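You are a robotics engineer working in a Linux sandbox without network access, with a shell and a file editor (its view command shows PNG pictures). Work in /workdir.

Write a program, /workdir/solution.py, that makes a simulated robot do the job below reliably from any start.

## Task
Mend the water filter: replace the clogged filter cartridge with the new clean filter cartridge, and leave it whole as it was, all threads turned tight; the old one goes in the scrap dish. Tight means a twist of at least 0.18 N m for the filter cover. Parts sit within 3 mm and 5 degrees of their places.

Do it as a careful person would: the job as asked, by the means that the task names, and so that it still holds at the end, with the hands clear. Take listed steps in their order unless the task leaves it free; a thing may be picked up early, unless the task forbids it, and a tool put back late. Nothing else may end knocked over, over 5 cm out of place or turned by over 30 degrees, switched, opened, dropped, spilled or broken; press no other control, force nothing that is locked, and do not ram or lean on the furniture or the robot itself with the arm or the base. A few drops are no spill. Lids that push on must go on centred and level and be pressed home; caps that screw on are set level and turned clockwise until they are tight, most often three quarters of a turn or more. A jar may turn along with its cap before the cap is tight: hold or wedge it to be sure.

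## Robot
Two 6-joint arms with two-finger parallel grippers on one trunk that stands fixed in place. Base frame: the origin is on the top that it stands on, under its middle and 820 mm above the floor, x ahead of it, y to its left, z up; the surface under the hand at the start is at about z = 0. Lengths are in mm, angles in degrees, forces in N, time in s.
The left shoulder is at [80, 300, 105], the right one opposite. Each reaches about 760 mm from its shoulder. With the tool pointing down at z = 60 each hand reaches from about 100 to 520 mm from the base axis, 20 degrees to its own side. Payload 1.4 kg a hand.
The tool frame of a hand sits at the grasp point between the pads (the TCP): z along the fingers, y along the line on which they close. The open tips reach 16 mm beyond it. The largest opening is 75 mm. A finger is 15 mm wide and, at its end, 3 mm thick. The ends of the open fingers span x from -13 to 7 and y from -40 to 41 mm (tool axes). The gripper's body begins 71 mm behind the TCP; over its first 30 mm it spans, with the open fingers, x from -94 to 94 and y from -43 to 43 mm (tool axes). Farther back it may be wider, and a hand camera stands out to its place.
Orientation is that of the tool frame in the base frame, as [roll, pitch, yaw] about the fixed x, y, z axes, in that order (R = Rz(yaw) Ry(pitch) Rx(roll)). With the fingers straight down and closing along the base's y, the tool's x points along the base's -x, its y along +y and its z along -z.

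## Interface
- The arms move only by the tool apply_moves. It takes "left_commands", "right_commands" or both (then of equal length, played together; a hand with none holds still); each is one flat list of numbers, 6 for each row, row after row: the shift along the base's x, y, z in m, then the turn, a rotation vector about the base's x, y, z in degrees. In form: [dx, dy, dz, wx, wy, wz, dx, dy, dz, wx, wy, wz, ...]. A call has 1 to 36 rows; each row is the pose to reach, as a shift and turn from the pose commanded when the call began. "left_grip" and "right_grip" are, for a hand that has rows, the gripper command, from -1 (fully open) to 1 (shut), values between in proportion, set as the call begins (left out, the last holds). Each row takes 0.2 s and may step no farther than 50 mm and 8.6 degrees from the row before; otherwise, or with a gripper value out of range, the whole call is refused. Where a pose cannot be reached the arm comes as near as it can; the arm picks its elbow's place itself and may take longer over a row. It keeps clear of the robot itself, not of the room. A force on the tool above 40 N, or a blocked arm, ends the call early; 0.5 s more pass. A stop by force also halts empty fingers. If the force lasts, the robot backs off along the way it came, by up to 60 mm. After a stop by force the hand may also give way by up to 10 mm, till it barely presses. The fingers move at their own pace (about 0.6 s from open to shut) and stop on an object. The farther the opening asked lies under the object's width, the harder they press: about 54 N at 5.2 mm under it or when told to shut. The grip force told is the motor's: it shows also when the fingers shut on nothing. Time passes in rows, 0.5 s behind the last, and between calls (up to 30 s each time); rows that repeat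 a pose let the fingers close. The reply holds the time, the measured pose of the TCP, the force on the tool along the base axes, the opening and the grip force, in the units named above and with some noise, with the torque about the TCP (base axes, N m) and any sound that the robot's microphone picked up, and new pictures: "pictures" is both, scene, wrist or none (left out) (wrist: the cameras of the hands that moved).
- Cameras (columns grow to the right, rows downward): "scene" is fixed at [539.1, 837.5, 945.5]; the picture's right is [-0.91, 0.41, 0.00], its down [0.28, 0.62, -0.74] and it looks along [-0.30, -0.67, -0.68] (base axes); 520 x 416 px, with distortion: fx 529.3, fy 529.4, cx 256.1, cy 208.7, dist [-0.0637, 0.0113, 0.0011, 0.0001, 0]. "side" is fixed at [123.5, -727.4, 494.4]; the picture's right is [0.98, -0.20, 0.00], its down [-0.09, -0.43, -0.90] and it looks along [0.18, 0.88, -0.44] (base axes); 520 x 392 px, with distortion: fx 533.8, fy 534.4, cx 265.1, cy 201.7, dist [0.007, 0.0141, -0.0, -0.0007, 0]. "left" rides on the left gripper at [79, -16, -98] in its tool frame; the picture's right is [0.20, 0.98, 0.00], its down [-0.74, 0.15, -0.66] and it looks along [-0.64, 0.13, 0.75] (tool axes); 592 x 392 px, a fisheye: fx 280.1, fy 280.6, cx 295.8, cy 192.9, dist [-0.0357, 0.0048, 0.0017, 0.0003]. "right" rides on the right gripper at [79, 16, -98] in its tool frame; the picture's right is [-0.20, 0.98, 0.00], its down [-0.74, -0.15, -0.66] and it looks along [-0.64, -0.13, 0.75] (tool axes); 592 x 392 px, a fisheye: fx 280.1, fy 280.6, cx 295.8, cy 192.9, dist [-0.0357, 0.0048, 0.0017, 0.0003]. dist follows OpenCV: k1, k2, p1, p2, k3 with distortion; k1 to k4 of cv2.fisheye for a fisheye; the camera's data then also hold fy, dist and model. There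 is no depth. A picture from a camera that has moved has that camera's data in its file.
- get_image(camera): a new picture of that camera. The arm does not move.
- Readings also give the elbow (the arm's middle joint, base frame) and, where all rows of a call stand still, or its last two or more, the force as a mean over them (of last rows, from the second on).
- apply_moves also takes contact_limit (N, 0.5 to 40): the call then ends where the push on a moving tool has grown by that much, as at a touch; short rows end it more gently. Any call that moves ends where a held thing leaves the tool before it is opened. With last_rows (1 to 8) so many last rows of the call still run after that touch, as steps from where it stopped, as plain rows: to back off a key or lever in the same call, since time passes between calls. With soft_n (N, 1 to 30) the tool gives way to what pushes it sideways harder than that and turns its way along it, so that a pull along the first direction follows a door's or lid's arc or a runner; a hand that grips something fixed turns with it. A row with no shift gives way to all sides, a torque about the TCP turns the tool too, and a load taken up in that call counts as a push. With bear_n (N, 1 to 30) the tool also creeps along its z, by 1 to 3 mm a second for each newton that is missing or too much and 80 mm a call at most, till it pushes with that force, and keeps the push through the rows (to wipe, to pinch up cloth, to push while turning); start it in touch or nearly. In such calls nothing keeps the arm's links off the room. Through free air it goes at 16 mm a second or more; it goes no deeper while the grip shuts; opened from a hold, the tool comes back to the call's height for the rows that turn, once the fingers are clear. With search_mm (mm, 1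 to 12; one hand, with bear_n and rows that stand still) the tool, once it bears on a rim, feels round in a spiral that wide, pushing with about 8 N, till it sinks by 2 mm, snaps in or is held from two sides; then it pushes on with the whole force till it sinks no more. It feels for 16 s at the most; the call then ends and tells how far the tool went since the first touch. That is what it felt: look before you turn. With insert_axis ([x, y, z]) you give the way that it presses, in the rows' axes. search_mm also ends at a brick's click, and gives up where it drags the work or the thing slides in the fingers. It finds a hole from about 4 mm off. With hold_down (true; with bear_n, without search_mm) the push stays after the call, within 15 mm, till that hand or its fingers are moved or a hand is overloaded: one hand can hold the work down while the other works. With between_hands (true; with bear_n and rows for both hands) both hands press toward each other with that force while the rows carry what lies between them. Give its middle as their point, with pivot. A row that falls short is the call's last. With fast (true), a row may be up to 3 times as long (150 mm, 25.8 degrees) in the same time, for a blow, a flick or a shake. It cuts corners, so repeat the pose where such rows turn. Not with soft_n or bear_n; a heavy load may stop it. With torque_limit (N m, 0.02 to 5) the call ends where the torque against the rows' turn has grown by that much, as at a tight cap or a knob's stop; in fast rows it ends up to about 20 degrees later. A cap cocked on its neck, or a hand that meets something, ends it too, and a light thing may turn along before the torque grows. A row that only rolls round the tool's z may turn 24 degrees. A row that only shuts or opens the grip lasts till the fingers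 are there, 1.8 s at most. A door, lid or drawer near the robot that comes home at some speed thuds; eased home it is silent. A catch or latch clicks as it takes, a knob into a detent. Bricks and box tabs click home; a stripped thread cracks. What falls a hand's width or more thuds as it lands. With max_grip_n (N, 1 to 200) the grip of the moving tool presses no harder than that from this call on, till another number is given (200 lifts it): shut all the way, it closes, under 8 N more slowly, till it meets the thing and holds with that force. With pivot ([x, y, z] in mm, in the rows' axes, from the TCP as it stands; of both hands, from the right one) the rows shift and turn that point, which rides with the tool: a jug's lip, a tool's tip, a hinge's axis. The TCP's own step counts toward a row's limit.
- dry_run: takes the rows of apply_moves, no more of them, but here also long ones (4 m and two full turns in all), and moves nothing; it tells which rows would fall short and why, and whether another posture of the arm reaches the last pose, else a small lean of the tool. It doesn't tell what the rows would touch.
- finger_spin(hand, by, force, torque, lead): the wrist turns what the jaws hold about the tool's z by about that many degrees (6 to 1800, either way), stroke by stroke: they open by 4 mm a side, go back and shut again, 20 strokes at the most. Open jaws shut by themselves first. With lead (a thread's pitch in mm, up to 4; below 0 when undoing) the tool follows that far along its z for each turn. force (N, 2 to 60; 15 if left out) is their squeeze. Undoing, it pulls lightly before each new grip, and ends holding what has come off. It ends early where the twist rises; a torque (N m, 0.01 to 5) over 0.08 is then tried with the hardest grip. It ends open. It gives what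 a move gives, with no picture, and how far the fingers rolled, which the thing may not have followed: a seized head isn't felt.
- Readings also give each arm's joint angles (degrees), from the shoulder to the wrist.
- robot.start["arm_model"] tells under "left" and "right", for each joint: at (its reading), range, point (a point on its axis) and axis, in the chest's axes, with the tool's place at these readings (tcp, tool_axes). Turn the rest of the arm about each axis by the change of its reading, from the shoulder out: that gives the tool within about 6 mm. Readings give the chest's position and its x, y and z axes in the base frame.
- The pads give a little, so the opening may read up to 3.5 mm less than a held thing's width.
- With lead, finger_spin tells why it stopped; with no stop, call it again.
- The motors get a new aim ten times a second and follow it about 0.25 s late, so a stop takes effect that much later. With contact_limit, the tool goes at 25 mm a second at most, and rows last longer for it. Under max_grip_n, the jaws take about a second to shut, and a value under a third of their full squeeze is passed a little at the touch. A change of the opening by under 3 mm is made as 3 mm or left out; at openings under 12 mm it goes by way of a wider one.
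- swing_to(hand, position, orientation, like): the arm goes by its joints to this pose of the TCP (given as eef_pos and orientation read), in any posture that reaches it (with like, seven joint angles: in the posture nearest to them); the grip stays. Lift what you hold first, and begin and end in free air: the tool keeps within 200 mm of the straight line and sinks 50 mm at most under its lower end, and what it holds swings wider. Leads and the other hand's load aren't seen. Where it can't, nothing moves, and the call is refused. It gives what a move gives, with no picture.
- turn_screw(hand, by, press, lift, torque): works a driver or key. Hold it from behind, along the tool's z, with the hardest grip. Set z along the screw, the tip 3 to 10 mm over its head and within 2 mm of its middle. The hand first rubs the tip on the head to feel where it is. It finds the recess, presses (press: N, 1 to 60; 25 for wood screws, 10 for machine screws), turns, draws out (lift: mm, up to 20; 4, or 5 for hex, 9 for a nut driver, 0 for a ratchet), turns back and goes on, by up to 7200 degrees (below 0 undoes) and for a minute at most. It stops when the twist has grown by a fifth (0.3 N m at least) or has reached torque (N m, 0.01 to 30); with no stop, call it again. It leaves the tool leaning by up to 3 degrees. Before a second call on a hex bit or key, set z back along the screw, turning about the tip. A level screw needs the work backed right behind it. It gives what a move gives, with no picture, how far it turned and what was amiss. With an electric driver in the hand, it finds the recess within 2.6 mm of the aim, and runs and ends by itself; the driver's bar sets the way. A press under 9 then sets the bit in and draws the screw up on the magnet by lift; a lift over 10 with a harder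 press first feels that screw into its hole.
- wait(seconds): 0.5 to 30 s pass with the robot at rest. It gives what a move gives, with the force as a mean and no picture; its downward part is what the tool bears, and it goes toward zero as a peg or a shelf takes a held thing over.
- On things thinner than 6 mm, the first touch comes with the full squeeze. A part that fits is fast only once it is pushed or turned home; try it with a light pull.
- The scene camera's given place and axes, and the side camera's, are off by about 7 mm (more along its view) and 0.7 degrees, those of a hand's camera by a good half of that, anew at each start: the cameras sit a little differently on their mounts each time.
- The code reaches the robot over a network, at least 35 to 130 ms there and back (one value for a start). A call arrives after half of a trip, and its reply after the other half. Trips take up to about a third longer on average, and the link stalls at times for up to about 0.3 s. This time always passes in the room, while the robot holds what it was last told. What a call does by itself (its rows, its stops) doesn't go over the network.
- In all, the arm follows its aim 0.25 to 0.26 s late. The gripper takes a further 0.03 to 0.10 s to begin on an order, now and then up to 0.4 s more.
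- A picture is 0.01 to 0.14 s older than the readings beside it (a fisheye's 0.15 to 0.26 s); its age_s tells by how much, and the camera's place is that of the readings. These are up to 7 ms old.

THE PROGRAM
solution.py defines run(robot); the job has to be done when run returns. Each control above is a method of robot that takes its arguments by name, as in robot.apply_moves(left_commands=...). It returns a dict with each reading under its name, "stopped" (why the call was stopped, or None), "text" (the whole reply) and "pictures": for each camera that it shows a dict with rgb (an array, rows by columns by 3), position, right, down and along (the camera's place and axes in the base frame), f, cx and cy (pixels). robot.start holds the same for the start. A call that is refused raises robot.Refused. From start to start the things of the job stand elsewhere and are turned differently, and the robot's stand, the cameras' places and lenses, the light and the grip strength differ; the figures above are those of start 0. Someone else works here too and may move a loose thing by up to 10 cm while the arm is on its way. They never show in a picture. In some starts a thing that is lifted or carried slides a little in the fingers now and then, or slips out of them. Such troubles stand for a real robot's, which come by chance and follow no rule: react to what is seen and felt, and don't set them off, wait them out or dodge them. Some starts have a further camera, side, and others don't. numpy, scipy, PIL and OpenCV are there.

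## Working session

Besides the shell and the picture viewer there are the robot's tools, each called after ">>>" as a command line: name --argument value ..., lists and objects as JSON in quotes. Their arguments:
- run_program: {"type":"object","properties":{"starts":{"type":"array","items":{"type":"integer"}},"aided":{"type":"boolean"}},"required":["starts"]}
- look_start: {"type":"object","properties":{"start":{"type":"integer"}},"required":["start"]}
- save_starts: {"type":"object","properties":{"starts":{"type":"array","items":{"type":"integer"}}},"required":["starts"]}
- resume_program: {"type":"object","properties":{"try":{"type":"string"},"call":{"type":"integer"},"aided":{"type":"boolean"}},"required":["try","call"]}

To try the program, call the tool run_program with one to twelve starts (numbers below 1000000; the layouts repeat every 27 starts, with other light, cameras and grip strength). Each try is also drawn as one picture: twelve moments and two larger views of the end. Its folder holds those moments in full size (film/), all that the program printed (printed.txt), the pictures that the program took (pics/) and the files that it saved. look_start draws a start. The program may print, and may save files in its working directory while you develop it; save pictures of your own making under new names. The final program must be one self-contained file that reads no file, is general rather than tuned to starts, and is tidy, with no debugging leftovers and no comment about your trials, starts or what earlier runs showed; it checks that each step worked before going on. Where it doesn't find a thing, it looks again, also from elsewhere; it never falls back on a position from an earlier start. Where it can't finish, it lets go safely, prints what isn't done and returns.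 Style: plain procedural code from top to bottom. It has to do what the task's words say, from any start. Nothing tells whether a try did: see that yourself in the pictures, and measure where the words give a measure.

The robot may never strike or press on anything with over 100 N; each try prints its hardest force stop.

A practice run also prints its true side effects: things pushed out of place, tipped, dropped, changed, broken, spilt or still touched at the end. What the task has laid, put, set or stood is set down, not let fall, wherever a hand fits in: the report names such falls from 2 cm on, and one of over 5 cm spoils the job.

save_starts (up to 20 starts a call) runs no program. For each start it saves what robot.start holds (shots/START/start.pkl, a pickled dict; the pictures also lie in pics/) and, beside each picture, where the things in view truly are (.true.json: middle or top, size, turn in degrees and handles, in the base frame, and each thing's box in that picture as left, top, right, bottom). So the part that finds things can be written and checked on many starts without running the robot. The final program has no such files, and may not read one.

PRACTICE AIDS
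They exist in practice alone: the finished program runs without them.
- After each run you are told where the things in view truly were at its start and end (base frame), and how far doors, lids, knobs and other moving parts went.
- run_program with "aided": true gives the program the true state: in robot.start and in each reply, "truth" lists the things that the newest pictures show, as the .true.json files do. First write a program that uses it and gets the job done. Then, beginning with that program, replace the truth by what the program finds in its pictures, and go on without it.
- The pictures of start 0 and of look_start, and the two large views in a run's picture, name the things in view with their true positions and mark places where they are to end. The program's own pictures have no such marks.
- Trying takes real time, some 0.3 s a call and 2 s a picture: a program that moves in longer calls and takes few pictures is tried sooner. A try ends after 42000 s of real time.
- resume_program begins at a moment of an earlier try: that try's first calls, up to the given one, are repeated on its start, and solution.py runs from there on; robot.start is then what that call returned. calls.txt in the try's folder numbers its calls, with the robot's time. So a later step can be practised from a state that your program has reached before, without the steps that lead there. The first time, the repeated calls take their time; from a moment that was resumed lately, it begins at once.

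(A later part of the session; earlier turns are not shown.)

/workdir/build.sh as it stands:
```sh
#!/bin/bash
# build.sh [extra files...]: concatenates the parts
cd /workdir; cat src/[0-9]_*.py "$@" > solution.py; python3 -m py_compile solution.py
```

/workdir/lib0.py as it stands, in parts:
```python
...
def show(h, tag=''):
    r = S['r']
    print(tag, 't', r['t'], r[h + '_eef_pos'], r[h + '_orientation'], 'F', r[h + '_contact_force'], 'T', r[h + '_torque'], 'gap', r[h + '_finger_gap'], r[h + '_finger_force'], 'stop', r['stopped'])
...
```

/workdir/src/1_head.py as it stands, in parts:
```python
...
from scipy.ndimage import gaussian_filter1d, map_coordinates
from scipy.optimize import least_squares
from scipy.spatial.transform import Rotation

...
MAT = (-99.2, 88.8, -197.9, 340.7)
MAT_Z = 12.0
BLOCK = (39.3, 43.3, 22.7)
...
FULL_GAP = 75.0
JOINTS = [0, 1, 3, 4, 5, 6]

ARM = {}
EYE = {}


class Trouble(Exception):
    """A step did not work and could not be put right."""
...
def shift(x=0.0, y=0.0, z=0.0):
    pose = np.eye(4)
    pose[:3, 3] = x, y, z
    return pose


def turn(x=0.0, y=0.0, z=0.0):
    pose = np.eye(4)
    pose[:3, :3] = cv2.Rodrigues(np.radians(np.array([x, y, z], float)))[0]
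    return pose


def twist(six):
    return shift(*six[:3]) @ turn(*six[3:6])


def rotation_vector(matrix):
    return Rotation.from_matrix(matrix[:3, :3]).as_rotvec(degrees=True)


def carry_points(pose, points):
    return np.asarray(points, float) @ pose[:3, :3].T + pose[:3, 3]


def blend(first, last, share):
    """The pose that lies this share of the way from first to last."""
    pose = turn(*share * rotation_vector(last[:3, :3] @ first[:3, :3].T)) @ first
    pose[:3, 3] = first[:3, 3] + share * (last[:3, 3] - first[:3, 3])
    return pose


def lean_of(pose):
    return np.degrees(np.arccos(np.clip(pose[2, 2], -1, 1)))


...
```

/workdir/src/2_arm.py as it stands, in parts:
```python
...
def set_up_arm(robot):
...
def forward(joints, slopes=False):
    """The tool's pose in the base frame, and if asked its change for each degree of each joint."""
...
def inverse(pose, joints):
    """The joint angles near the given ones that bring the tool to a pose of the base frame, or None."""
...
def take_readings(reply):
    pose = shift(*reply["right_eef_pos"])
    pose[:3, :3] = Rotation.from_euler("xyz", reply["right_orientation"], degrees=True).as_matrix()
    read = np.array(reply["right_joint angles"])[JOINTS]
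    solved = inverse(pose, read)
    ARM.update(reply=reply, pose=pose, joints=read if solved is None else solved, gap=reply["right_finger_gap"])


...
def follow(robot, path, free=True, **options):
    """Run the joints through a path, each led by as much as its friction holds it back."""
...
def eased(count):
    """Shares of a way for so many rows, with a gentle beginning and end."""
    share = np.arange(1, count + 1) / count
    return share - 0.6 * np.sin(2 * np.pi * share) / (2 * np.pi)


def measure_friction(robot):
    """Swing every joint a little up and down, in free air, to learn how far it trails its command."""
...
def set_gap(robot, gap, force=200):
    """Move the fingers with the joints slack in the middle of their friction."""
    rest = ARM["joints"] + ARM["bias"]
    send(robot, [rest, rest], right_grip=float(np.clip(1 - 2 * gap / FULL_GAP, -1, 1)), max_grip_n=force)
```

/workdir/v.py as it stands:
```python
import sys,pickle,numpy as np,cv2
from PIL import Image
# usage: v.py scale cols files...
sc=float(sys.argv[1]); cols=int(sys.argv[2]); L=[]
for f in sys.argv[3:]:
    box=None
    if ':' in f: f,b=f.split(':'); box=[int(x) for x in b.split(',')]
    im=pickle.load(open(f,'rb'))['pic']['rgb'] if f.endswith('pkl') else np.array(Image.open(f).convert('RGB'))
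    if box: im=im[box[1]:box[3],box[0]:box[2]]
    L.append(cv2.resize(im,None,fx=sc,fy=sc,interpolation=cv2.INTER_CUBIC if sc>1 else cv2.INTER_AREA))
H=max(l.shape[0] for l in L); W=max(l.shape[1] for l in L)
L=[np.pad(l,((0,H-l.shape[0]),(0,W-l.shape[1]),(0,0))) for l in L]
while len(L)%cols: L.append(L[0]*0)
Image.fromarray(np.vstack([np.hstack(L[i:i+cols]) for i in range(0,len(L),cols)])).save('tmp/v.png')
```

View /workdir/tmp/v.png

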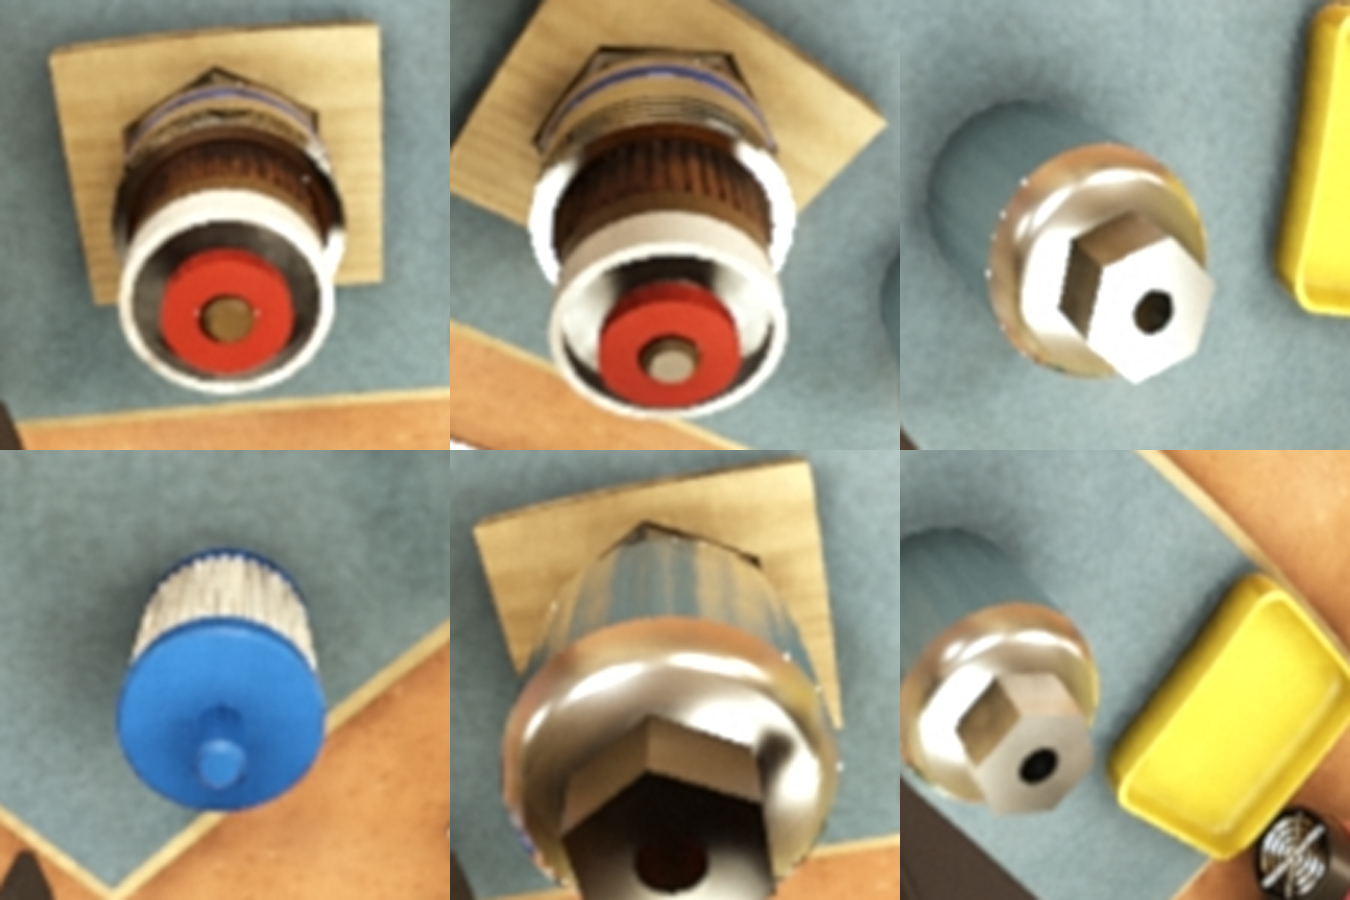

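```bash
cd /workdir && cat > src/3_eye.py <<'EOF'
# ---------------------------------------------------------------- the hand's camera

def set_up_eye(robot):
    """Begin the estimate of 24 errors: the board's pose, the joints' zeros, the camera's mount and the joints' play."""
    picture = robot.start["pictures"]["right"]
    left, _, right = np.linalg.svd(np.array([picture["right"], picture["down"], picture["along"]]).T)
    camera = shift(*picture["position"])
    camera[:3, :3] = left @ right
    spread = [15, 15, 1, 0.2, 0.2, 3] + [1.5] * 6 + [3, 3, 3, 0.6, 0.6, 0.6] + [0.2] * 6
    EYE.clear()
    EYE.update(lens=picture, mount=inv(ARM["pose"]) @ camera, board=np.eye(4), errors=np.zeros(24),
               doubt=np.diag(np.square(spread, dtype=float)), mat=np.array([115.0, 138.0, 138.0]))


def tool_pose(joints, errors=None):
    errors = EYE["errors"] if errors is None else errors
    return inv(EYE["board"] @ twist(errors[:6])) @ forward(joints + errors[6:12] + errors[18:])


def camera_mount(errors=None):
    return EYE["mount"] @ twist((EYE["errors"] if errors is None else errors)[12:18])


def to_pixels(camera, points):
    lens = EYE["lens"]
    x, y, z = np.moveaxis(carry_points(inv(camera), points), -1, 0)
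    radius = np.hypot(x, y) + 1e-9
    angle = np.arctan2(radius, z)
    scale = angle * np.polyval(np.r_[lens["dist"][::-1], 1.0], angle ** 2) / radius
    return np.stack([lens["cx"] + lens["f"] * scale * x, lens["cy"] + lens["fy"] * scale * y], axis=-1)


def sample(image, pixels):
    if image.ndim == 3:
        return np.stack([sample(image[..., k], pixels) for k in range(3)], axis=-1)
    return map_coordinates(image, [pixels[..., 1], pixels[..., 0]], order=1, mode="constant")


def ramp(value, low, high):
    return np.clip((value - low) / (high - low), 0.0, 1.0)


def strokes(corners, step):
    """Points along a chain of straight lines, each paired with one a little farther on."""
    corners, points = np.array(corners, float), []
    for first, last in zip(corners, corners[1:]):
        count = max(1, int(norm(last - first) / step))
        on = first + ((np.arange(count) + 0.5) / count)[:, None] * (last - first)
        points.append([on, on + 0.1 * (last - first) / norm(last - first)])
    return np.concatenate(points, axis=1)


def circle(radius, z, count=60):
    angles = np.arange(count) * 2 * np.pi / count + np.array([[0.0], [0.01]])
    return np.stack([radius * np.cos(angles), radius * np.sin(angles), z + 0 * angles], axis=-1)


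def finger_outlines(gap):
    """The two fingers' outlines in the tool frame, as the camera sees them."""
    return [np.array(corners) + [0, side * gap / 2, 0] for side, corners in zip((-1, 1), FINGERS)]


def colour_maps(view):
    """How much each pixel looks like each thing, with the mat as the measure of light and colour."""
    xs, ys = np.meshgrid(np.linspace(MAT[0] + 8, MAT[1] - 8, 24), np.linspace(MAT[2] + 8, MAT[3] - 8, 70))
    pixels = to_pixels(view["camera"], np.stack([xs, ys, MAT_Z + 0 * xs], axis=-1))
    seen = sample(view["raw"], pixels)[sample(view["clear"], pixels) > 0.99] + 10
    tint = np.log(seen / EYE["mat"])
    seen = seen[(np.ptp(tint, axis=1) < 0.25) & (np.abs(tint[:, 1]) < 0.9)]
    if len(seen) > 40:
        EYE["mat"] = np.median(seen, axis=0)
    view["rgb"] = (view["raw"] + 10) / EYE["mat"]
    red, light, blue = np.moveaxis(np.log(view["rgb"]), -1, 0)
    red, blue = red - light, blue - light
    mat = ramp(np.hypot(red, blue), 0.24, 0.14) * ramp(light, -1.0, -0.7) * ramp(light, 0.45, 0.3)
    maps = dict(mat=mat, not_mat=1 - mat, any=1 + 0 * mat, dark=ramp(light, -0.3, -0.55),
                wood=ramp(red - blue, 0.3, 0.5) * ramp(light, -0.6, -0.3),
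                red=ramp(red, 0.8, 1.1) * ramp(red + light, -0.2, 0.1),
                blue=ramp(blue - red, 0.3, 0.6),
                white=ramp(light + blue, 0.0, 0.2) * ramp(red - blue, 0.65, 0.45) * ramp(red, 0.0, 0.08),
                brown=ramp(red - blue, 0.35, 0.6) * ramp(light, 0.15, -0.1) * ramp(red, 1.2, 0.95),
                yellow=ramp(-blue, 0.55, 0.8) * ramp(red, 0.45, 0.33) * ramp(light, -0.1, 0.15))
    view.update(maps)


def take_view(robot):
    take_readings(robot.wait(seconds=0.5))
    raw = robot.get_image(camera="right")["pictures"]["right"]["rgb"].astype(float)
    return make_view(raw)


def make_view(raw):
    rows, columns = np.indices(raw.shape[:2])
    clear = (np.hypot(columns - EYE["lens"]["cx"], rows - EYE["lens"]["cy"]) < 288) & (rows < 305)
    clear = np.pad(clear[3:-3, 3:-3], 3).astype(np.uint8)
    for outline in finger_outlines(ARM["gap"]):
        corners = to_pixels(camera_mount(), strokes(outline, 3)[0]).round().astype(np.int32)
        cv2.fillPoly(clear, [corners], 0)
        cv2.polylines(clear, [corners], True, 0, 5)
    view = dict(raw=raw, clear=clear.astype(float), camera=tool_pose(ARM["joints"]) @ camera_mount())
    colour_maps(view)
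    return view


def find_edges(view, inside, outside, outline, reach):
    """Seek across an outline for the step from one look to the other. Gives the edges, their normals and which hold."""
    along = outline[1] - outline[0]
    normals = np.c_[along[:, 1], -along[:, 0]] / (norm(along, axis=1)[:, None] + 1e-12)
    steps = np.arange(-reach - 3, reach + 3.1, 0.5)
    line = outline[0][:, None] + steps[None, :, None] * normals[:, None]
    slope = norm(gaussian_filter1d(sample(view["rgb"], line), 1.5, axis=1, order=1), axis=2)
    before, after = np.roll(slope, 1, axis=1), np.roll(slope, -1, axis=1)
    merit = np.roll(sample(inside, line), 4, axis=1) * np.roll(sample(outside, line), -4, axis=1)
    merit *= (slope >= before) & (slope > after) & (np.abs(steps) <= reach)
    merit *= ramp(slope, 0.01, 0.08) * (1 - 0.4 * np.abs(steps) / reach)
    best = np.arange(len(line)), merit.argmax(axis=1)
    bend = np.minimum(before[best] - 2 * slope[best] + after[best], -1e-9)
    offsets = steps[best[1]] + 0.25 * np.clip((before[best] - after[best]) / bend, -1, 1)
    return outline[0] + offsets[:, None] * normals, normals, merit[best] > 0.12


def fit_outline(view, inside, outside, draw, mean, doubt, reaches, noise=0.6):
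    """Bring an outline onto the picture's edges. draw(values, seen_at) gives its pixels; mean and doubt are the prior.

    Gives the values, their covariance, and which of the outline's points lie on an edge."""
    values, prior = np.array(mean, float), inv(doubt)
    for reach in reaches:
        seen_at = values.copy()
        edges, normals, good = find_edges(view, inside, outside, draw(values, seen_at), reach)
        for _ in range(3):
            tries = values + np.vstack([np.zeros(len(values)), 0.01 * np.eye(len(values))])
            misses = np.array([((draw(each, seen_at)[0] - edges) * normals).sum(axis=1) for each in tries])
            slopes = (misses[1:] - misses[0]) / 0.01
            weights = good / (1 + (misses[0] / (0.2 * reach)) ** 2) / max(noise, 0.15 * reach) ** 2
            information = prior + (slopes * weights) @ slopes.T
            values -= np.linalg.solve(information, slopes @ (weights * misses[0]) + prior @ (values - mean))
    return values, inv(information), good & (np.abs(misses[0]) < 1.0)


def top_view(camera, image, z, xs, ys):
    grid = np.meshgrid(xs, ys, [z], indexing="ij")
    return sample(image, to_pixels(camera, np.stack(grid, axis=-1)[:, :, 0]))


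def fit_fingers(view):
    """Correct the camera's mount by where the fingers show. Tells whether both were seen well."""
    outlines = [strokes(outline, 1.0) for outline in finger_outlines(ARM["gap"])]
    outlines = [outline[:, outline[0, :, 2] > -22] for outline in outlines]
    points = np.concatenate(outlines, axis=1)
    errors, doubt, good = fit_outline(view, view["dark"], 1 - view["dark"],
                                      lambda errors, _: to_pixels(camera_mount(errors), points),
                                      EYE["errors"], EYE["doubt"], (24, 16, 10, 5, 3, 2), noise=1.0)
    seen = min(part.mean() for part in np.split(good, [outlines[0].shape[1]])) > 0.6
    if seen:
        EYE.update(errors=errors, doubt=doubt)
    return seen


def board_outline(camera):
    """The borders of the mat: the board's rim, and the outline of the block as seen from the camera."""
    (x0, x1, y0, y1), (x, y, top) = MAT, BLOCK
    parts = [strokes([(x0, y0, MAT_Z), (x0, y1, MAT_Z), (x1, y1, MAT_Z), (x1, y0, MAT_Z), (x0, y0, MAT_Z)], 5)]
    corners = [(-x, -y), (x, -y), (x, y), (-x, y), (-x, -y)]
    facing = [camera[1, 3] < -y, camera[0, 3] > x, camera[1, 3] > y, camera[0, 3] < -x]
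    for first, last, faces in zip(corners, corners[1:], facing):
        z = MAT_Z if faces else top
        parts.append(strokes([(*first, z), (*last, z)], 4))
    return np.concatenate(parts, axis=1)


def fit_board(view, reaches):
    """Correct the errors by where the mat's borders show. Tells whether enough of them was seen."""
    mean, doubt = EYE["errors"].copy(), EYE["doubt"].copy()
    mean[18:] = doubt[18:] = doubt[:, 18:] = 0
    doubt += np.diag(np.square([0.5, 0.5, 0.1, 0.03, 0.03, 0.1] + [0.02] * 6 + [0.0] * 6 + [0.2] * 6))
    points = board_outline(view["camera"])
    points = points[:, sample(view["clear"], to_pixels(view["camera"], points[0])) > 0.5]
    errors, doubt, good = fit_outline(
        view, view["mat"] * view["clear"], view["wood"] * view["clear"],
        lambda errors, _: to_pixels(tool_pose(ARM["joints"], errors) @ camera_mount(errors), points),
        mean, doubt, reaches)
    view["share"] = good.sum(), len(good)
    if good.sum() < max(25, 0.3 * len(good)):
        return False
    EYE.update(errors=errors, doubt=doubt)
    view["camera"] = tool_pose(ARM["joints"]) @ camera_mount()
    return True


def find_board(view):
    """Search the table for the mat with its block. Tells whether it was found."""
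    camera, step, best = forward(ARM["joints"]) @ camera_mount(), 4.0, (0.0, None)
    blueness = np.clip(np.log((view["raw"][..., 2] + 10) / (view["raw"][..., 0] + 10)) + 0.25, -0.25, 0.25)
    xs, ys = np.arange(MAT[0] - 20, MAT[1] + 20, step), np.arange(MAT[2] - 20, MAT[3] - 120, step)
    x, y = np.meshgrid(xs, ys, indexing="ij")
    pattern = np.where((x > MAT[0]) & (x < MAT[1]) & (y > MAT[2]), 1.0, -1.0)
    pattern[(np.abs(x) < BLOCK[0]) & (np.abs(y) < BLOCK[1])] = -1.0
    for yaw in range(-30, 31, 2):
        table = top_view(turn(z=-yaw) @ camera, blueness * view["clear"], MAT_Z,
                         np.arange(-100, 700, step), np.arange(-600, 500, step))
        scores = cv2.matchTemplate(table.astype(np.float32), pattern.astype(np.float32), cv2.TM_CCOEFF_NORMED)
        row, column = np.unravel_index(scores.argmax(), scores.shape)
        if scores.max() > best[0]:
            best = scores.max(), turn(z=yaw) @ shift(row * step - 100 - xs[0], column * step - 600 - ys[0])
    view["score"] = best[0]
    if best[0] < 0.35:
        return False
    EYE["board"] = best[1]
    view["camera"] = tool_pose(ARM["joints"]) @ camera_mount()
    colour_maps(view)
    return fit_board(view, (16, 10, 6, 3, 2))


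EOF
python3 - <<'EOF'
s=open('/workdir/src/1_head.py').read()
s=s.replace('''JOINTS = [0, 1, 3, 4, 5, 6]
''','''JOINTS = [0, 1, 3, 4, 5, 6]
FINGERS = (((7, -20, -43), (7, -14.7, -31), (7, -6, -2), (7, -2.7, 14.5), (7, 0, 15), (-4.5, 0, 15), (-20, 0, -3),
            (-34.7, 0, -22), (-44, 0, -37), (-55, -10, -71), (7, -30, -71)),
           ((7, 30, -71), (-50, 10, -71), (-37, 0, -40), (-26.4, 0, -25.3), (-16.3, 0, -3.4), (-3.2, 0, 13.7),
            (7, 0, 14.5), (7, 2.5, 14.7), (7, 5.8, -2.9), (7, 11, -20), (7, 20, -43)))
''').replace('from scipy.optimize import least_squares\n','')
open('/workdir/src/1_head.py','w').write(s)
EOF
cat > off.py <<'EOF'
# offline helpers
import pickle,glob,sys,time,os,json
import numpy as np,cv2
for f in sorted(glob.glob('/workdir/src/[0-9]_*.py')): exec(compile(open(f).read(),f,'exec'))
np.set_printoptions(precision=2,suppress=True,linewidth=170)
class Fake:
    def __init__(s,start): s.start=start
def begin(n):
    r=Fake(pickle.load(open(f'/workdir/shots/{n}/start.pkl','rb'))); set_up_arm(r); set_up_eye(r); return r
def old_view(f):
    d=pickle.load(open(f,'rb')); take_readings(d['r']); return make_view(d['pic']['rgb'].astype(float))
def canvas(view,sc=2):
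    return cv2.resize(np.clip(view['raw'],0,255).astype(np.uint8),None,fx=sc,fy=sc,interpolation=cv2.INTER_CUBIC)
def dots(im,px,col,sc=2,r=1):
    for p in np.reshape(px,(-1,2)):
        if np.all(np.abs(p)<3000): cv2.circle(im,tuple(int(round(((v+.5)*sc-.5)*8)) for v in p),r*8,col,-1,cv2.LINE_AA,3)
def sheet(L,cols,name='v'):
    H=max(l.shape[0] for l in L); W=max(l.shape[1] for l in L)
    L=[np.pad(l,((0,H-l.shape[0]),(0,W-l.shape[1]),(0,0))) for l in L]
    while len(L)%cols: L.append(L[0]*0)
    cv2.imwrite(f'/workdir/tmp/{name}.png',np.vstack([np.hstack(L[i:i+cols]) for i in range(0,len(L),cols)])[...,::-1])
EOF
cat > t1.py <<'EOF'
from off import *
begin(0)
F=sorted(glob.glob('runs/009_start0/v*.pkl'))
v=old_view(F[0]); t=time.process_time(); print(find_board(v),v['score'],v.get('share'),time.process_time()-t,EYE['board'][:3,3],EYE['mat'])
ims=[]
for k,f in enumerate(F):
    v=old_view(f); p0=v['camera'].copy(); t=time.process_time()
    a=fit_fingers(v) if k in(0,5,6) else None
    ok=fit_board(v,(8,4,2))
    print(k,a,ok,v['share'],(v['camera']-p0)[:3,3],rotation_vector(v['camera']@inv(p0)),round(time.process_time()-t,2),EYE['errors'][6:18])
    if k in (0,6):
        im=canvas(v,1.2); dots(im,to_pixels(v['camera'],board_outline(v['camera'])[0]),(255,0,0),1.2)
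        for o in finger_outlines(ARM['gap']): dots(im,to_pixels(camera_mount(),strokes(o,2)[0]),(0,255,0),1.2)
        ims.append(im)
        if k==0: ims2=[cv2.resize((np.dstack([v[a],v[b],v[c]])*255*(0.5+0.5*v['clear'][...,None])).astype(np.uint8),None,fx=1.2,fy=1.2) for a,b,c in (('red','mat','blue'),('brown','yellow','white'))]
sheet(ims+ims2,2)
EOF
python3 t1.py
```

```text
True 0.6704174 (np.int64(200), 269) 0.3070121 [308.56 -98.     0.  ] [154.43 172.26 168.13]
0 True True (np.int64(204), 256) [ 0. -0. -0.] [ 0.  0. -0.] 0.1 [-0.69 -0.05  0.01 -0.04 -0.62  0.23 -0.76 -2.9   1.62  0.11  0.4  -0.26]
1 None True (np.int64(170), 226) [-1.19 -0.28 -0.27] [-0.04 -0.02  0.27] 0.05 [-0.7  -0.13  0.13 -0.09 -0.53  0.07 -0.9  -2.77  1.6   0.17  0.45 -0.27]
2 None True (np.int64(141), 218) [-0.62  1.79  0.2 ] [-0.14  0.23  0.12] 0.05 [-0.76  0.16 -0.19  0.14 -0.75 -0.53 -0.95 -3.36  1.62 -0.1   0.48 -0.24]
3 None True (np.int64(152), 275) [ 2.17 -0.61 -0.66] [ 0.09 -0.36 -0.9 ] 0.06 [-0.83  0.15 -0.18  0.05 -0.79 -0.85 -0.68 -3.48  1.66 -0.15  0.37 -0.22]
4 None True (np.int64(189), 269) [-0.3   0.75 -0.86] [ 0.05 -0.08  0.04] 0.06 [-0.87  0.29 -0.35 -0.03 -0.85 -1.14 -0.25 -3.53  1.71 -0.17  0.2  -0.21]
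5 True True (np.int64(137), 239) [-0.12 -0.26 -0.66] [0.01 0.28 0.17] 0.1 [-0.88  0.22 -0.22 -0.06 -0.94 -1.15 -0.22 -3.67  1.78 -0.22  0.18 -0.22]
6 True True (np.int64(159), 252) [-0.38  0.25  0.6 ] [-0.16 -0.15 -0.03] 0.1 [-0.89  0.3  -0.3  -0.04 -0.91 -1.16 -0.35 -3.64  1.8  -0.2   0.23 -0.24]
7 None True (np.int64(183), 269) [-0.58 -0.92 -0.23] [ 0.2  -0.01  0.04] 0.06 [-0.86 -0.02  0.11 -0.16 -0.94 -1.08 -0.17 -3.6   1.82 -0.18  0.16 -0.23]
8 None True (np.int64(156), 267) [-0.31  1.49  0.08] [ 0.07 -0.1   0.44] 0.06 [-0.84 -0.08  0.18 -0.2  -0.96 -0.92 -0.13 -3.6   1.82 -0.18  0.14 -0.23]
9 None True (np.int64(117), 249) [-0.4  -1.96  0.83] [-0.29  0.15  0.07] 0.05 [-0.86  0.09 -0.05 -0.16 -1.   -1.06 -0.1  -3.54  1.82 -0.15  0.13 -0.23]
10 None True (np.int64(130), 245) [0.5  0.09 0.18] [ 0.04 -0.14 -0.07] 0.05 [-0.89  0.23 -0.23 -0.13 -1.02 -1.21 -0.06 -3.51  1.82 -0.14  0.11 -0.24]
11 None True (np.int64(106), 190) [-0.11 -0.41 -0.67] [-0.2   0.07  0.2 ] 0.05 [-0.92  0.24 -0.23 -0.13 -1.08 -1.36 -0.06 -3.5   1.82 -0.13  0.11 -0.24]
12 None True (np.int64(156), 232) [ 0.53 -0.05  0.13] [ 0.63 -0.27 -0.37] 0.05 [-0.97  0.39 -0.41 -0.01 -1.16 -1.49 -0.12 -3.5   1.81 -0.13  0.14 -0.25]
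13 None True (np.int64(111), 125) [-0.26  0.25 -0.78] [-0.28  0.05  0.19] 0.05 [-0.97  0.39 -0.4  -0.01 -1.16 -1.45 -0.14 -3.49  1.81 -0.13  0.14 -0.25]
14 None True (np.int64(163), 204) [-0.67 -0.66 -0.68] [ 0.03  0.12 -0.54] 0.05 [-0.98  0.43 -0.44  0.   -1.19 -1.46 -0.08 -3.51  1.82 -0.14  0.12 -0.24]
15 None True (np.int64(147), 300) [-0.64 -0.39  0.15] [ 0.16 -0.05  0.64] 0.06 [-0.99  0.35 -0.35 -0.01 -1.21 -1.49 -0.11 -3.51  1.82 -0.14  0.13 -0.24]
16 None True (np.int64(135), 240) [-0.66 -0.75  0.07] [-0.01  0.04 -0.16] 0.05 [-1.    0.28 -0.21 -0.1  -1.23 -1.49 -0.14 -3.51  1.81 -0.14  0.15 -0.25]
17 None True (np.int64(103), 169) [-0.29 -0.38 -0.55] [-0.08 -0.2  -0.34] 0.05 [-1.    0.19 -0.09 -0.15 -1.25 -1.47 -0.08 -3.51  1.82 -0.14  0.12 -0.24]
18 None True (np.int64(159), 288) [ 1.42  0.13 -0.29] [0.17 0.06 0.15] 0.06 [-1.01  0.04  0.11 -0.25 -1.24 -1.5  -0.11 -3.49  1.82 -0.13  0.13 -0.25]
19 None True (np.int64(139), 225) [-1.2  -1.28  0.62] [-0.01  0.14  0.49] 0.05 [-1.    0.03  0.13 -0.28 -1.26 -1.5  -0.12 -3.45  1.81 -0.11  0.14 -0.25]
20 None True (np.int64(175), 269) [ 0.41  0.96 -0.48] [ 0.14 -0.27 -0.2 ] 0.05 [-1.01 -0.04  0.2  -0.31 -1.27 -1.5  -0.16 -3.44  1.81 -0.11  0.15 -0.25]
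21 None True (np.int64(127), 218) [ 0.9   0.3  -0.43] [-0.42  0.16 -0.46] 0.05 [-1.02 -0.07  0.29 -0.36 -1.26 -1.53 -0.16 -3.42  1.81 -0.1   0.15 -0.25]
22 None True (np.int64(94), 150) [-0.03 -1.33 -0.84] [-0.43  0.03  0.35] 0.05 [-1.03 -0.05  0.31 -0.32 -1.31 -1.58 -0.16 -3.43  1.81 -0.1   0.15 -0.25]
23 None True (np.int64(51), 103) [ 0.28 -0.37 -0.14] [-0.1  -0.01  0.1 ] 0.05 [-1.03 -0.05  0.34 -0.28 -1.37 -1.64 -0.16 -3.42  1.81 -0.1   0.15 -0.25]
24 None True (np.int64(196), 247) [1.02 2.25 0.43] [ 0.24 -0.49 -0.11] 0.05 [-1.04 -0.1   0.41 -0.3  -1.36 -1.56 -0.16 -3.45  1.8  -0.12  0.15 -0.25]
```

View /workdir/tmp/v.png

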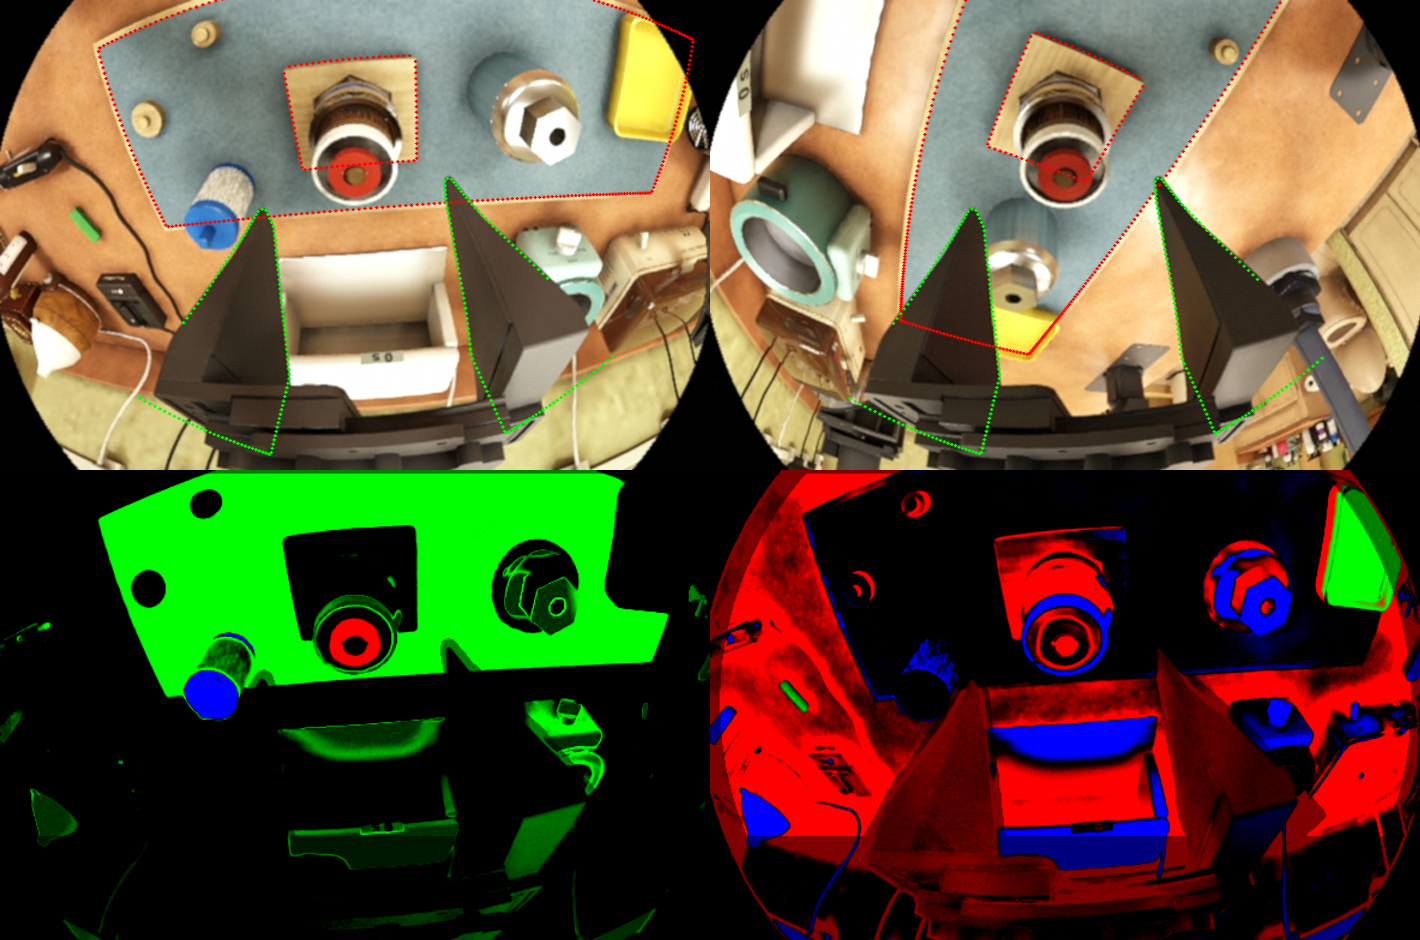

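```bash
cd /workdir && df -h . | tail -1 && cat > src/4_moves.py <<'EOF'
# ---------------------------------------------------------------- moves in the board's frame

def hand_pose(point, yaw, pitch):
    """The tool at a point, fingers down and leaning by pitch towards the direction yaw."""
    return shift(*point) @ turn(z=yaw) @ turn(y=180 - pitch)


def tool_now():
    return tool_pose(ARM["joints"])


def outward(point):
    """The direction from the arm's first joint to a point."""
    way = np.array(point[:2]) - carry_points(inv(EYE["board"]), ARM["points"][0])[:2]
    return np.degrees(np.arctan2(way[1], way[0]))


def joints_for(pose, near=None):
    """The readings at which the tool truly has this pose, or None if it is out of reach."""
    errors = EYE["errors"]
    offsets = errors[6:12] + errors[18:]
    joints = inverse(EYE["board"] @ twist(errors[:6]) @ pose, (ARM["at"] if near is None else near) + offsets)
    if joints is None:
        return None
    joints -= offsets
    return joints if (joints > ARM["range"][:, 0] + 2.5).all() and (joints < ARM["range"][:, 1] - 2.5).all() else None


def move_through(robot, poses, **options):
    path = [ARM["joints"]]
    for pose in poses:
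        joints = joints_for(pose, path[-1])
        if joints is not None:
            path.append(joints)
    if joints is None:
        raise Trouble("a place is out of the arm's reach")
    return follow(robot, path[1:], **options)


def move(robot, pose, step=14.0, **options):
    """Go straight to a pose, about step mm a row."""
    first = tool_now()
    angle = norm(rotation_vector(inv(first) @ pose))
    count = int(max(4, norm(pose[:3, 3] - first[:3, 3]) / step, angle / 4.5)) + 1
    return move_through(robot, [blend(first, pose, share) for share in eased(count)], **options)


def look(robot):
    """Take a picture and correct the hand's pose by it."""
    view = take_view(robot)
    view["placed"] = fit_board(view, (8, 4, 2)) or fit_board(view, (24, 14, 8, 4, 2))
    return view


EOF
cat > dev.py <<'EOF'
import pickle, copy, sys
np.set_printoptions(precision=2,suppress=True,linewidth=170)
_take=take_view; _N=[0]; LOG=open('log.txt','w')
def say(*a):
    print(f"[{ARM['reply']['t']:.0f} c{_C[0]}]",*a,file=LOG); LOG.flush()
_C=[0]
def take_view(robot):
    take_readings(robot.wait(seconds=0.5))
    g=robot.get_image(camera="right"); raw=g["pictures"]["right"]["rgb"]
    st=dict(png=cv2.imencode('.png',raw)[1],ARM={k:v for k,v in ARM.items() if k!='reply'},EYE={k:(v if k!='lens' else {a:b for a,b in v.items() if a!='rgb'}) for k,v in EYE.items()},truth=g.get('truth'),WORK=globals().get('WORK'),call=_C[0])
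    pickle.dump(st,open(f'w{_N[0]:03d}.pkl','wb'))
    t=[x for x in (g.get('truth') or []) if any(w in x['name'] for w in ('filter c','gasket','strainer','housing','scrap dish'))]
    B=inv(EYE['board']@twist(EYE['errors'][:6]))
    say('view',_N[0],'by',sys._getframe(2).f_code.co_name,'tool',tool_pose(ARM['joints'])[:3,3].round(1),'gap',ARM['gap'],*[f"{x['name'].replace('filter ','').replace(' cartridge','').replace('water ','')}:{[int(c) for c in x['centre']]}t{x.get('tilt')}" for x in t])
    _N[0]+=1
    return make_view(raw.astype(float))
class Spy:
    def __init__(s,r): s.r=r; s.start=r.start; s.Refused=r.Refused
    def __getattr__(s,n):
        f=getattr(s.r,n)
        def g(**k):
            _C[0]+=1; r=f(**k)
            for l in r['text'].split('\n'):
                if n!='get_image' and l.strip() and not l.startswith(('left_','right_','chest','t:','truth','picture')): say('TXT',n,l[:250])
            if r.get('stopped'): say('STOPPED',r['stopped'])
            return r
        return g
EOF
cat >> off.py <<'EOF'
def load(f):
    d=pickle.load(open(f,'rb')); ARM.clear(); ARM.update(d['ARM']); EYE.clear(); EYE.update(d['EYE'])
    if d.get('WORK') is not None and 'WORK' in globals(): WORK.clear(); WORK.update(d['WORK'])
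    v=make_view(cv2.imdecode(d['png'],1).astype(float)); v['truth']=d['truth']; return v
def seen(f):
    v=load(f); v['placed']=fit_board(v,(8,4,2)) or fit_board(v,(24,14,8,4,2)); return v
EOF
sed -i "s/im=pickle.load(open(f,'rb'))\['pic'\]\['rgb'\] if f.endswith('pkl') else/d=pickle.load(open(f,'rb')) if f.endswith('pkl') else None\n    im=(d['pic']['rgb'] if 'pic' in d else cv2.imdecode(d['png'],1)) if d else/" v.py
cat > e3.py <<'EOF'
def run(robot):
    robot=Spy(robot)
    set_up_arm(robot); set_up_eye(robot)
    move(robot,hand_pose((360,-293,165),0,15)); move(robot,hand_pose((220,-210,190),20,12))
    measure_friction(robot); say(ARM['band'],ARM['bias'])
    v=take_view(robot); say('board',find_board(v),v['score'],v.get('share'),EYE['mat'],'fingers',fit_fingers(v),EYE['errors'][6:18])
    for p,yaw,pitch in (((-40,-60,170),50,12),((-40,-20,170),80,10),((0,0,165),outward((0,0))-50,12),((0,0,165),outward((0,0)),12),((0,0,165),outward((0,0))+50,12),((-30,100,165),70,25)):
        move(robot,hand_pose(p,yaw,pitch)); v=look(robot); say(v['placed'],v['share'],'fingers',fit_fingers(v),EYE['errors'][6:18],tool_now()[:3,3]-p)
    move(robot,hand_pose((-30,120,60),outward((-30,120)),10)); set_gap(robot,30)
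    T=hand_pose((-30,120,40),outward((-30,120)),0); move(robot,T); v=look(robot)
    for d in (3,6,9,12,15):
        move(robot,shift(z=-13-d)@T,free=False); r=ARM['reply']; say('press',d,'tool',tool_now()[:3,3],'lean',lean_of(tool_now()@turn(y=180)),'F',r['right_contact_force'],ARM['command']-ARM['joints'])
        if d in (3,9): v=look(robot); say(tool_now()[:3,3])
    move(robot,shift(z=30)@T)
EOF
./build.sh dev.py e3.py
```

```text
/dev/vda        252G  1.6G   80G   2% /
```

>>> run_program --starts '[4,12,21]' --aided true

```text
start 4: the program crashed; ended at 58 s after 40 calls; force stops 0; side effects: filter board is still touched; picture: runs/013_start4/film.png
truly, at the start (base frame, mm): clean filter cartridge middle [360.0, -124.0, 50.0], turned -86.0 degrees; filter cover middle [303.0, -20.0, 88.0], turned -86.0 degrees; filter scrap top [240.0, 248.0, 16.0], turned -86.0 degrees; roller heater switch middle [427.0, 337.0, 28.0], turned to -0.0 degrees (shut 0.0, open 50.0); rechargeable cell middle [401.0, -338.0, 8.0], turned -66.0 degrees; curling wand switch middle [296.0, -344.0, 44.0], turned to -0.0 degrees (shut 0.0, open 50.0); wax heat dial middle [410.0, 185.0, 40.0], turned to 0.0 degrees (shut 0.0, open 140.0); roller heater lid middle [491.0, 417.0, 102.0], turned to -0.0 degrees (shut 0.0, open 95.0); sprung minus contact middle [526.0, -338.0, 24.0], slid to -0.0 (shut 0.0, open 4.0); wax warmer middle [498.0, 192.0, 38.0], turned -86.0 degrees; curling wand middle [308.0, -444.0, 18.0], turned -86.0 degrees; curling wand cord middle [554.0, -242.0, 49.0]; battery charger middle [539.0, -337.0, 14.0], turned -86.0 degrees; roller heater middle [491.0, 417.0, 35.0], turned -86.0 degrees; hair dryer switch middle [316.0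, 452.0, 48.0], turned to -0.0 degrees (shut 0.0, open 50.0); scrap dish middle [240.0, 248.0, 22.0], turned -86.0 degrees
truly, at the end (base frame, mm): clean filter cartridge middle [360.0, -124.0, 50.0], turned -86.0 degrees; filter cover middle [303.0, -20.0, 88.0], turned -86.0 degrees; filter scrap top [240.0, 248.0, 16.0], turned -86.0 degrees; water filter work board middle [292.0, 52.0, 15.0], turned -86.0 degrees; roller heater switch middle [427.0, 337.0, 28.0], turned to -0.0 degrees (shut 0.0, open 50.0); water filter housing middle [303.0, -20.0, 38.0], turned -86.0 degrees; wax heat dial middle [410.0, 185.0, 40.0], turned to 0.0 degrees (shut 0.0, open 140.0); scrap dish middle [240.0, 248.0, 22.0], turned -86.0 degrees; roller heater lid middle [491.0, 417.0, 102.0], turned to -0.0 degrees (shut 0.0, open 95.0); wax warmer middle [498.0, 192.0, 38.0], turned -86.0 degrees; roller heater middle [491.0, 417.0, 35.0], turned -86.0 degrees; hair dryer switch middle [316.0, 452.0, 48.0], turned to -0.0 degrees (shut 0.0, open 50.0); hair dryer middle [301.0, 418.0, 36.0], turned -86.0 degrees; wax warmer cord middle [621.0, 272.0, 83.0]; hot roller middle [319.0, 510.0, 30.0], turned 94.0 degrees; wax warmer plug middle [636.0, 262.0, 260.0], turned -86.0 degrees
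truly, parts that move: roller heater switch turns from 0 (shut) to 50 (open) degrees: -0 at the start, -0 to -0 on the way, -0 at the end; curling wand switch turns from 0 (shut) to 50 (open) degrees: -0 at the start, -0 to -0 on the way, -0 at the end; wax heat dial turns from 0 (shut) to 140 (open) degrees: 0 at the start, 0 to 0 on the way, 0 at the end; roller heater lid turns from 0 (shut) to 95 (open) degrees: -0 at the start, -0 to -0 on the way, -0 at the end; sprung minus contact slides from 0 (shut) to 4 (open) mm: -0 at the start, -0 to -0 on the way, -0 at the end; hair dryer switch turns from 0 (shut) to 50 (open) degrees: -0 at the start, -0 to -0 on the way, -0 at the end; nail lamp button slides from 0 (shut) to 3 (open) mm: -0 at the start, -0 to -0 on the way, -0 at the end
Traceback (most recent call last):
  File "solution.py", line 515, in run
    move(robot,shift(z=30)@T)
    ~~~~^^^^^^^^^^^^^^^^^^^^^
  File "solution.py", line 465, in move
    return move_through(robot, [blend(first, pose, share) for share in eased(count)], **options)
  File "solution.py", line 456, in move_through
    raise Trouble("a place is out of the arm's reach")
<run_path>.Trouble: a place is out of the arm's reach

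start 12: the program ran to its end; ended at 55 s after 41 calls; force stops 0; side effects: none; picture: runs/013_start12/film.png
truly, at the start (base frame, mm): clean filter cartridge middle [284.0, -162.0, 50.0], turned -93.0 degrees; filter cover middle [240.0, -51.0, 88.0], turned -93.0 degrees; filter scrap top [210.0, 222.0, 16.0], turned -93.0 degrees; curling wand cord middle [463.0, -302.0, 49.0]; roller heater switch middle [406.0, 288.0, 28.0], turned to -0.0 degrees (shut 0.0, open 50.0); roller heater lid middle [480.0, 359.0, 102.0], turned to -0.0 degrees (shut 0.0, open 95.0); toothbrush charger middle [475.0, -256.0, 17.0], turned -93.0 degrees; sprung minus contact middle [423.0, -394.0, 24.0], slid to -0.0 (shut 0.0, open 4.0); roller heater middle [480.0, 359.0, 35.0], turned -93.0 degrees; battery charger middle [436.0, -394.0, 14.0], turned -93.0 degrees; rechargeable cell middle [299.0, -379.0, 8.0], turned -73.0 degrees; hair dryer switch middle [311.0, 416.0, 48.0], turned to -0.0 degrees (shut 0.0, open 50.0); battery charger cord middle [560.0, -349.0, 86.0]; nail lamp button middle [476.0, -131.0, 109.0], slid to -0.0 (shut 0.0, open 3.0); wax heat dial middle [372.0, 139.0, 40.0], turned to 0.0 degrees (shut 0.0, open 140.0); wax warmer middle [459.0, 135.0, 38.0], turned -93.0 degrees
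truly, at the end (base frame, mm): clean filter cartridge middle [284.0, -162.0, 50.0], turned -93.0 degrees; filter cover middle [240.0, -51.0, 88.0], turned -93.0 degrees; filter scrap top [210.0, 222.0, 16.0], turned -93.0 degrees; water filter work board middle [238.0, 21.0, 15.0], turned -93.0 degrees; roller heater switch middle [406.0, 288.0, 28.0], turned to -0.0 degrees (shut 0.0, open 50.0); roller heater lid middle [480.0, 359.0, 102.0], turned to -0.0 degrees (shut 0.0, open 95.0); water filter housing middle [240.0, -51.0, 38.0], turned -93.0 degrees; roller heater middle [480.0, 359.0, 35.0], turned -93.0 degrees; scrap dish middle [210.0, 222.0, 22.0], turned -93.0 degrees; wax heat dial middle [372.0, 139.0, 40.0], turned to 0.0 degrees (shut 0.0, open 140.0); hair dryer switch middle [311.0, 416.0, 48.0], turned to -0.0 degrees (shut 0.0, open 50.0); wax warmer middle [459.0, 135.0, 38.0], turned -93.0 degrees; hair dryer middle [292.0, 384.0, 36.0], turned -93.0 degrees; wax warmer cord middle [591.0, 200.0, 83.0]; hot roller middle [321.0, 472.0, 30.0], turned 87.0 degrees; roller heater cord middle [601.0, 428.0, 82.0]
truly, parts that move: roller heater switch turns from 0 (shut) to 50 (open) degrees: -0 at the start, -0 to -0 on the way, -0 at the end; roller heater lid turns from 0 (shut) to 95 (open) degrees: -0 at the start, -0 to -0 on the way, -0 at the end; sprung minus contact slides from 0 (shut) to 4 (open) mm: -0 at the start, -0 to -0 on the way, -0 at the end; hair dryer switch turns from 0 (shut) to 50 (open) degrees: -0 at the start, -0 to -0 on the way, -0 at the end; nail lamp button slides from 0 (shut) to 3 (open) mm: -0 at the start, -0 to -0 on the way, -0 at the end; wax heat dial turns from 0 (shut) to 140 (open) degrees: 0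 at the start, 0 to 0 on the way, 0 at the end; curling wand switch turns from 0 (shut) to 50 (open) degrees: -0 at the start, -0 to -0 on the way, -0 at the end

start 21: the program ran to its end; ended at 58 s after 41 calls; force stops 0; side effects: none; picture: runs/013_start21/film.png
truly, at the start (base frame, mm): clean filter cartridge middle [340.0, -240.0, 50.0], turned -96.0 degrees; filter cover middle [302.0, -128.0, 88.0], turned -96.0 degrees; filter scrap top [290.0, 148.0, 16.0], turned -96.0 degrees; hair dryer switch middle [402.0, 334.0, 48.0], turned to -0.0 degrees (shut 0.0, open 50.0); hair dryer middle [381.0, 303.0, 36.0], turned -96.0 degrees; hot roller middle [415.0, 390.0, 30.0], turned 84.0 degrees; nail lamp button middle [533.0, -222.0, 109.0], slid to -0.0 (shut 0.0, open 3.0); roller heater switch middle [489.0, 201.0, 28.0], turned to -0.0 degrees (shut 0.0, open 50.0); curling wand cord middle [509.0, -392.0, 49.0]; roller heater lid middle [567.0, 267.0, 102.0], turned to -0.0 degrees (shut 0.0, open 95.0); toothbrush charger middle [524.0, -347.0, 17.0], turned -96.0 degrees; roller heater middle [568.0, 267.0, 35.0], turned -96.0 degrees; scrap dish middle [290.0, 148.0, 22.0], turned -96.0 degrees; nail lamp middle [519.0, -165.0, 53.0], turned -96.0 degrees; rechargeable cell middle [341.0, -458.0, 8.0], turned -76.0 degrees; water filter housing middle [302.0, -128.0, 38.0], turned -96.0 degrees
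truly, at the end (base frame, mm): clean filter cartridge middle [340.0, -240.0, 50.0], turned -96.0 degrees; filter cover middle [302.0, -128.0, 88.0], turned -96.0 degrees; filter scrap top [290.0, 148.0, 16.0], turned -96.0 degrees; water filter work board middle [305.0, -55.0, 15.0], turned -96.0 degrees; hair dryer switch middle [402.0, 334.0, 48.0], turned to -0.0 degrees (shut 0.0, open 50.0); hair dryer middle [381.0, 303.0, 36.0], turned -96.0 degrees; water filter housing middle [302.0, -128.0, 38.0], turned -96.0 degrees; hot roller middle [415.0, 390.0, 30.0], turned 84.0 degrees; roller heater switch middle [489.0, 201.0, 28.0], turned to -0.0 degrees (shut 0.0, open 50.0); scrap dish middle [290.0, 148.0, 22.0], turned -96.0 degrees; roller heater lid middle [567.0, 267.0, 102.0], turned to -0.0 degrees (shut 0.0, open 95.0); wax heat dial middle [445.0, 55.0, 40.0], turned to 0.0 degrees (shut 0.0, open 140.0); roller heater middle [568.0, 267.0, 35.0], turned -96.0 degrees; cleaner start button middle [499.0, 471.0, 25.0], slid to -0.0 (shut 0.0, open 3.0); wax warmer middle [533.0, 45.0, 38.0], turned -96.0 degrees; hair dryer cord middle [631.0, 407.0, 56.0]
truly, parts that move: hair dryer switch turns from 0 (shut) to 50 (open) degrees: -0 at the start, -0 to -0 on the way, -0 at the end; nail lamp button slides from 0 (shut) to 3 (open) mm: -0 at the start, -0 to -0 on the way, -0 at the end; roller heater switch turns from 0 (shut) to 50 (open) degrees: -0 at the start, -0 to -0 on the way, -0 at the end; roller heater lid turns from 0 (shut) to 95 (open) degrees: -0 at the start, -0 to -0 on the way, -0 at the end; cleaner start button slides from 0 (shut) to 3 (open) mm: -0 at the start, -0 to -0 on the way, -0 at the end; curling wand switch turns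 from 0 (shut) to 50 (open) degrees: -0 at the start, -0 to -0 on the way, -0 at the end; wax heat dial turns from 0 (shut) to 140 (open) degrees: 0 at the start, 0 to 0 on the way, 0 at the end; ultrasonic cleaner lid turns from 0 (shut) to 100 (open) degrees: -0 at the start, -0 to -0 on the way, -0 at the end
```

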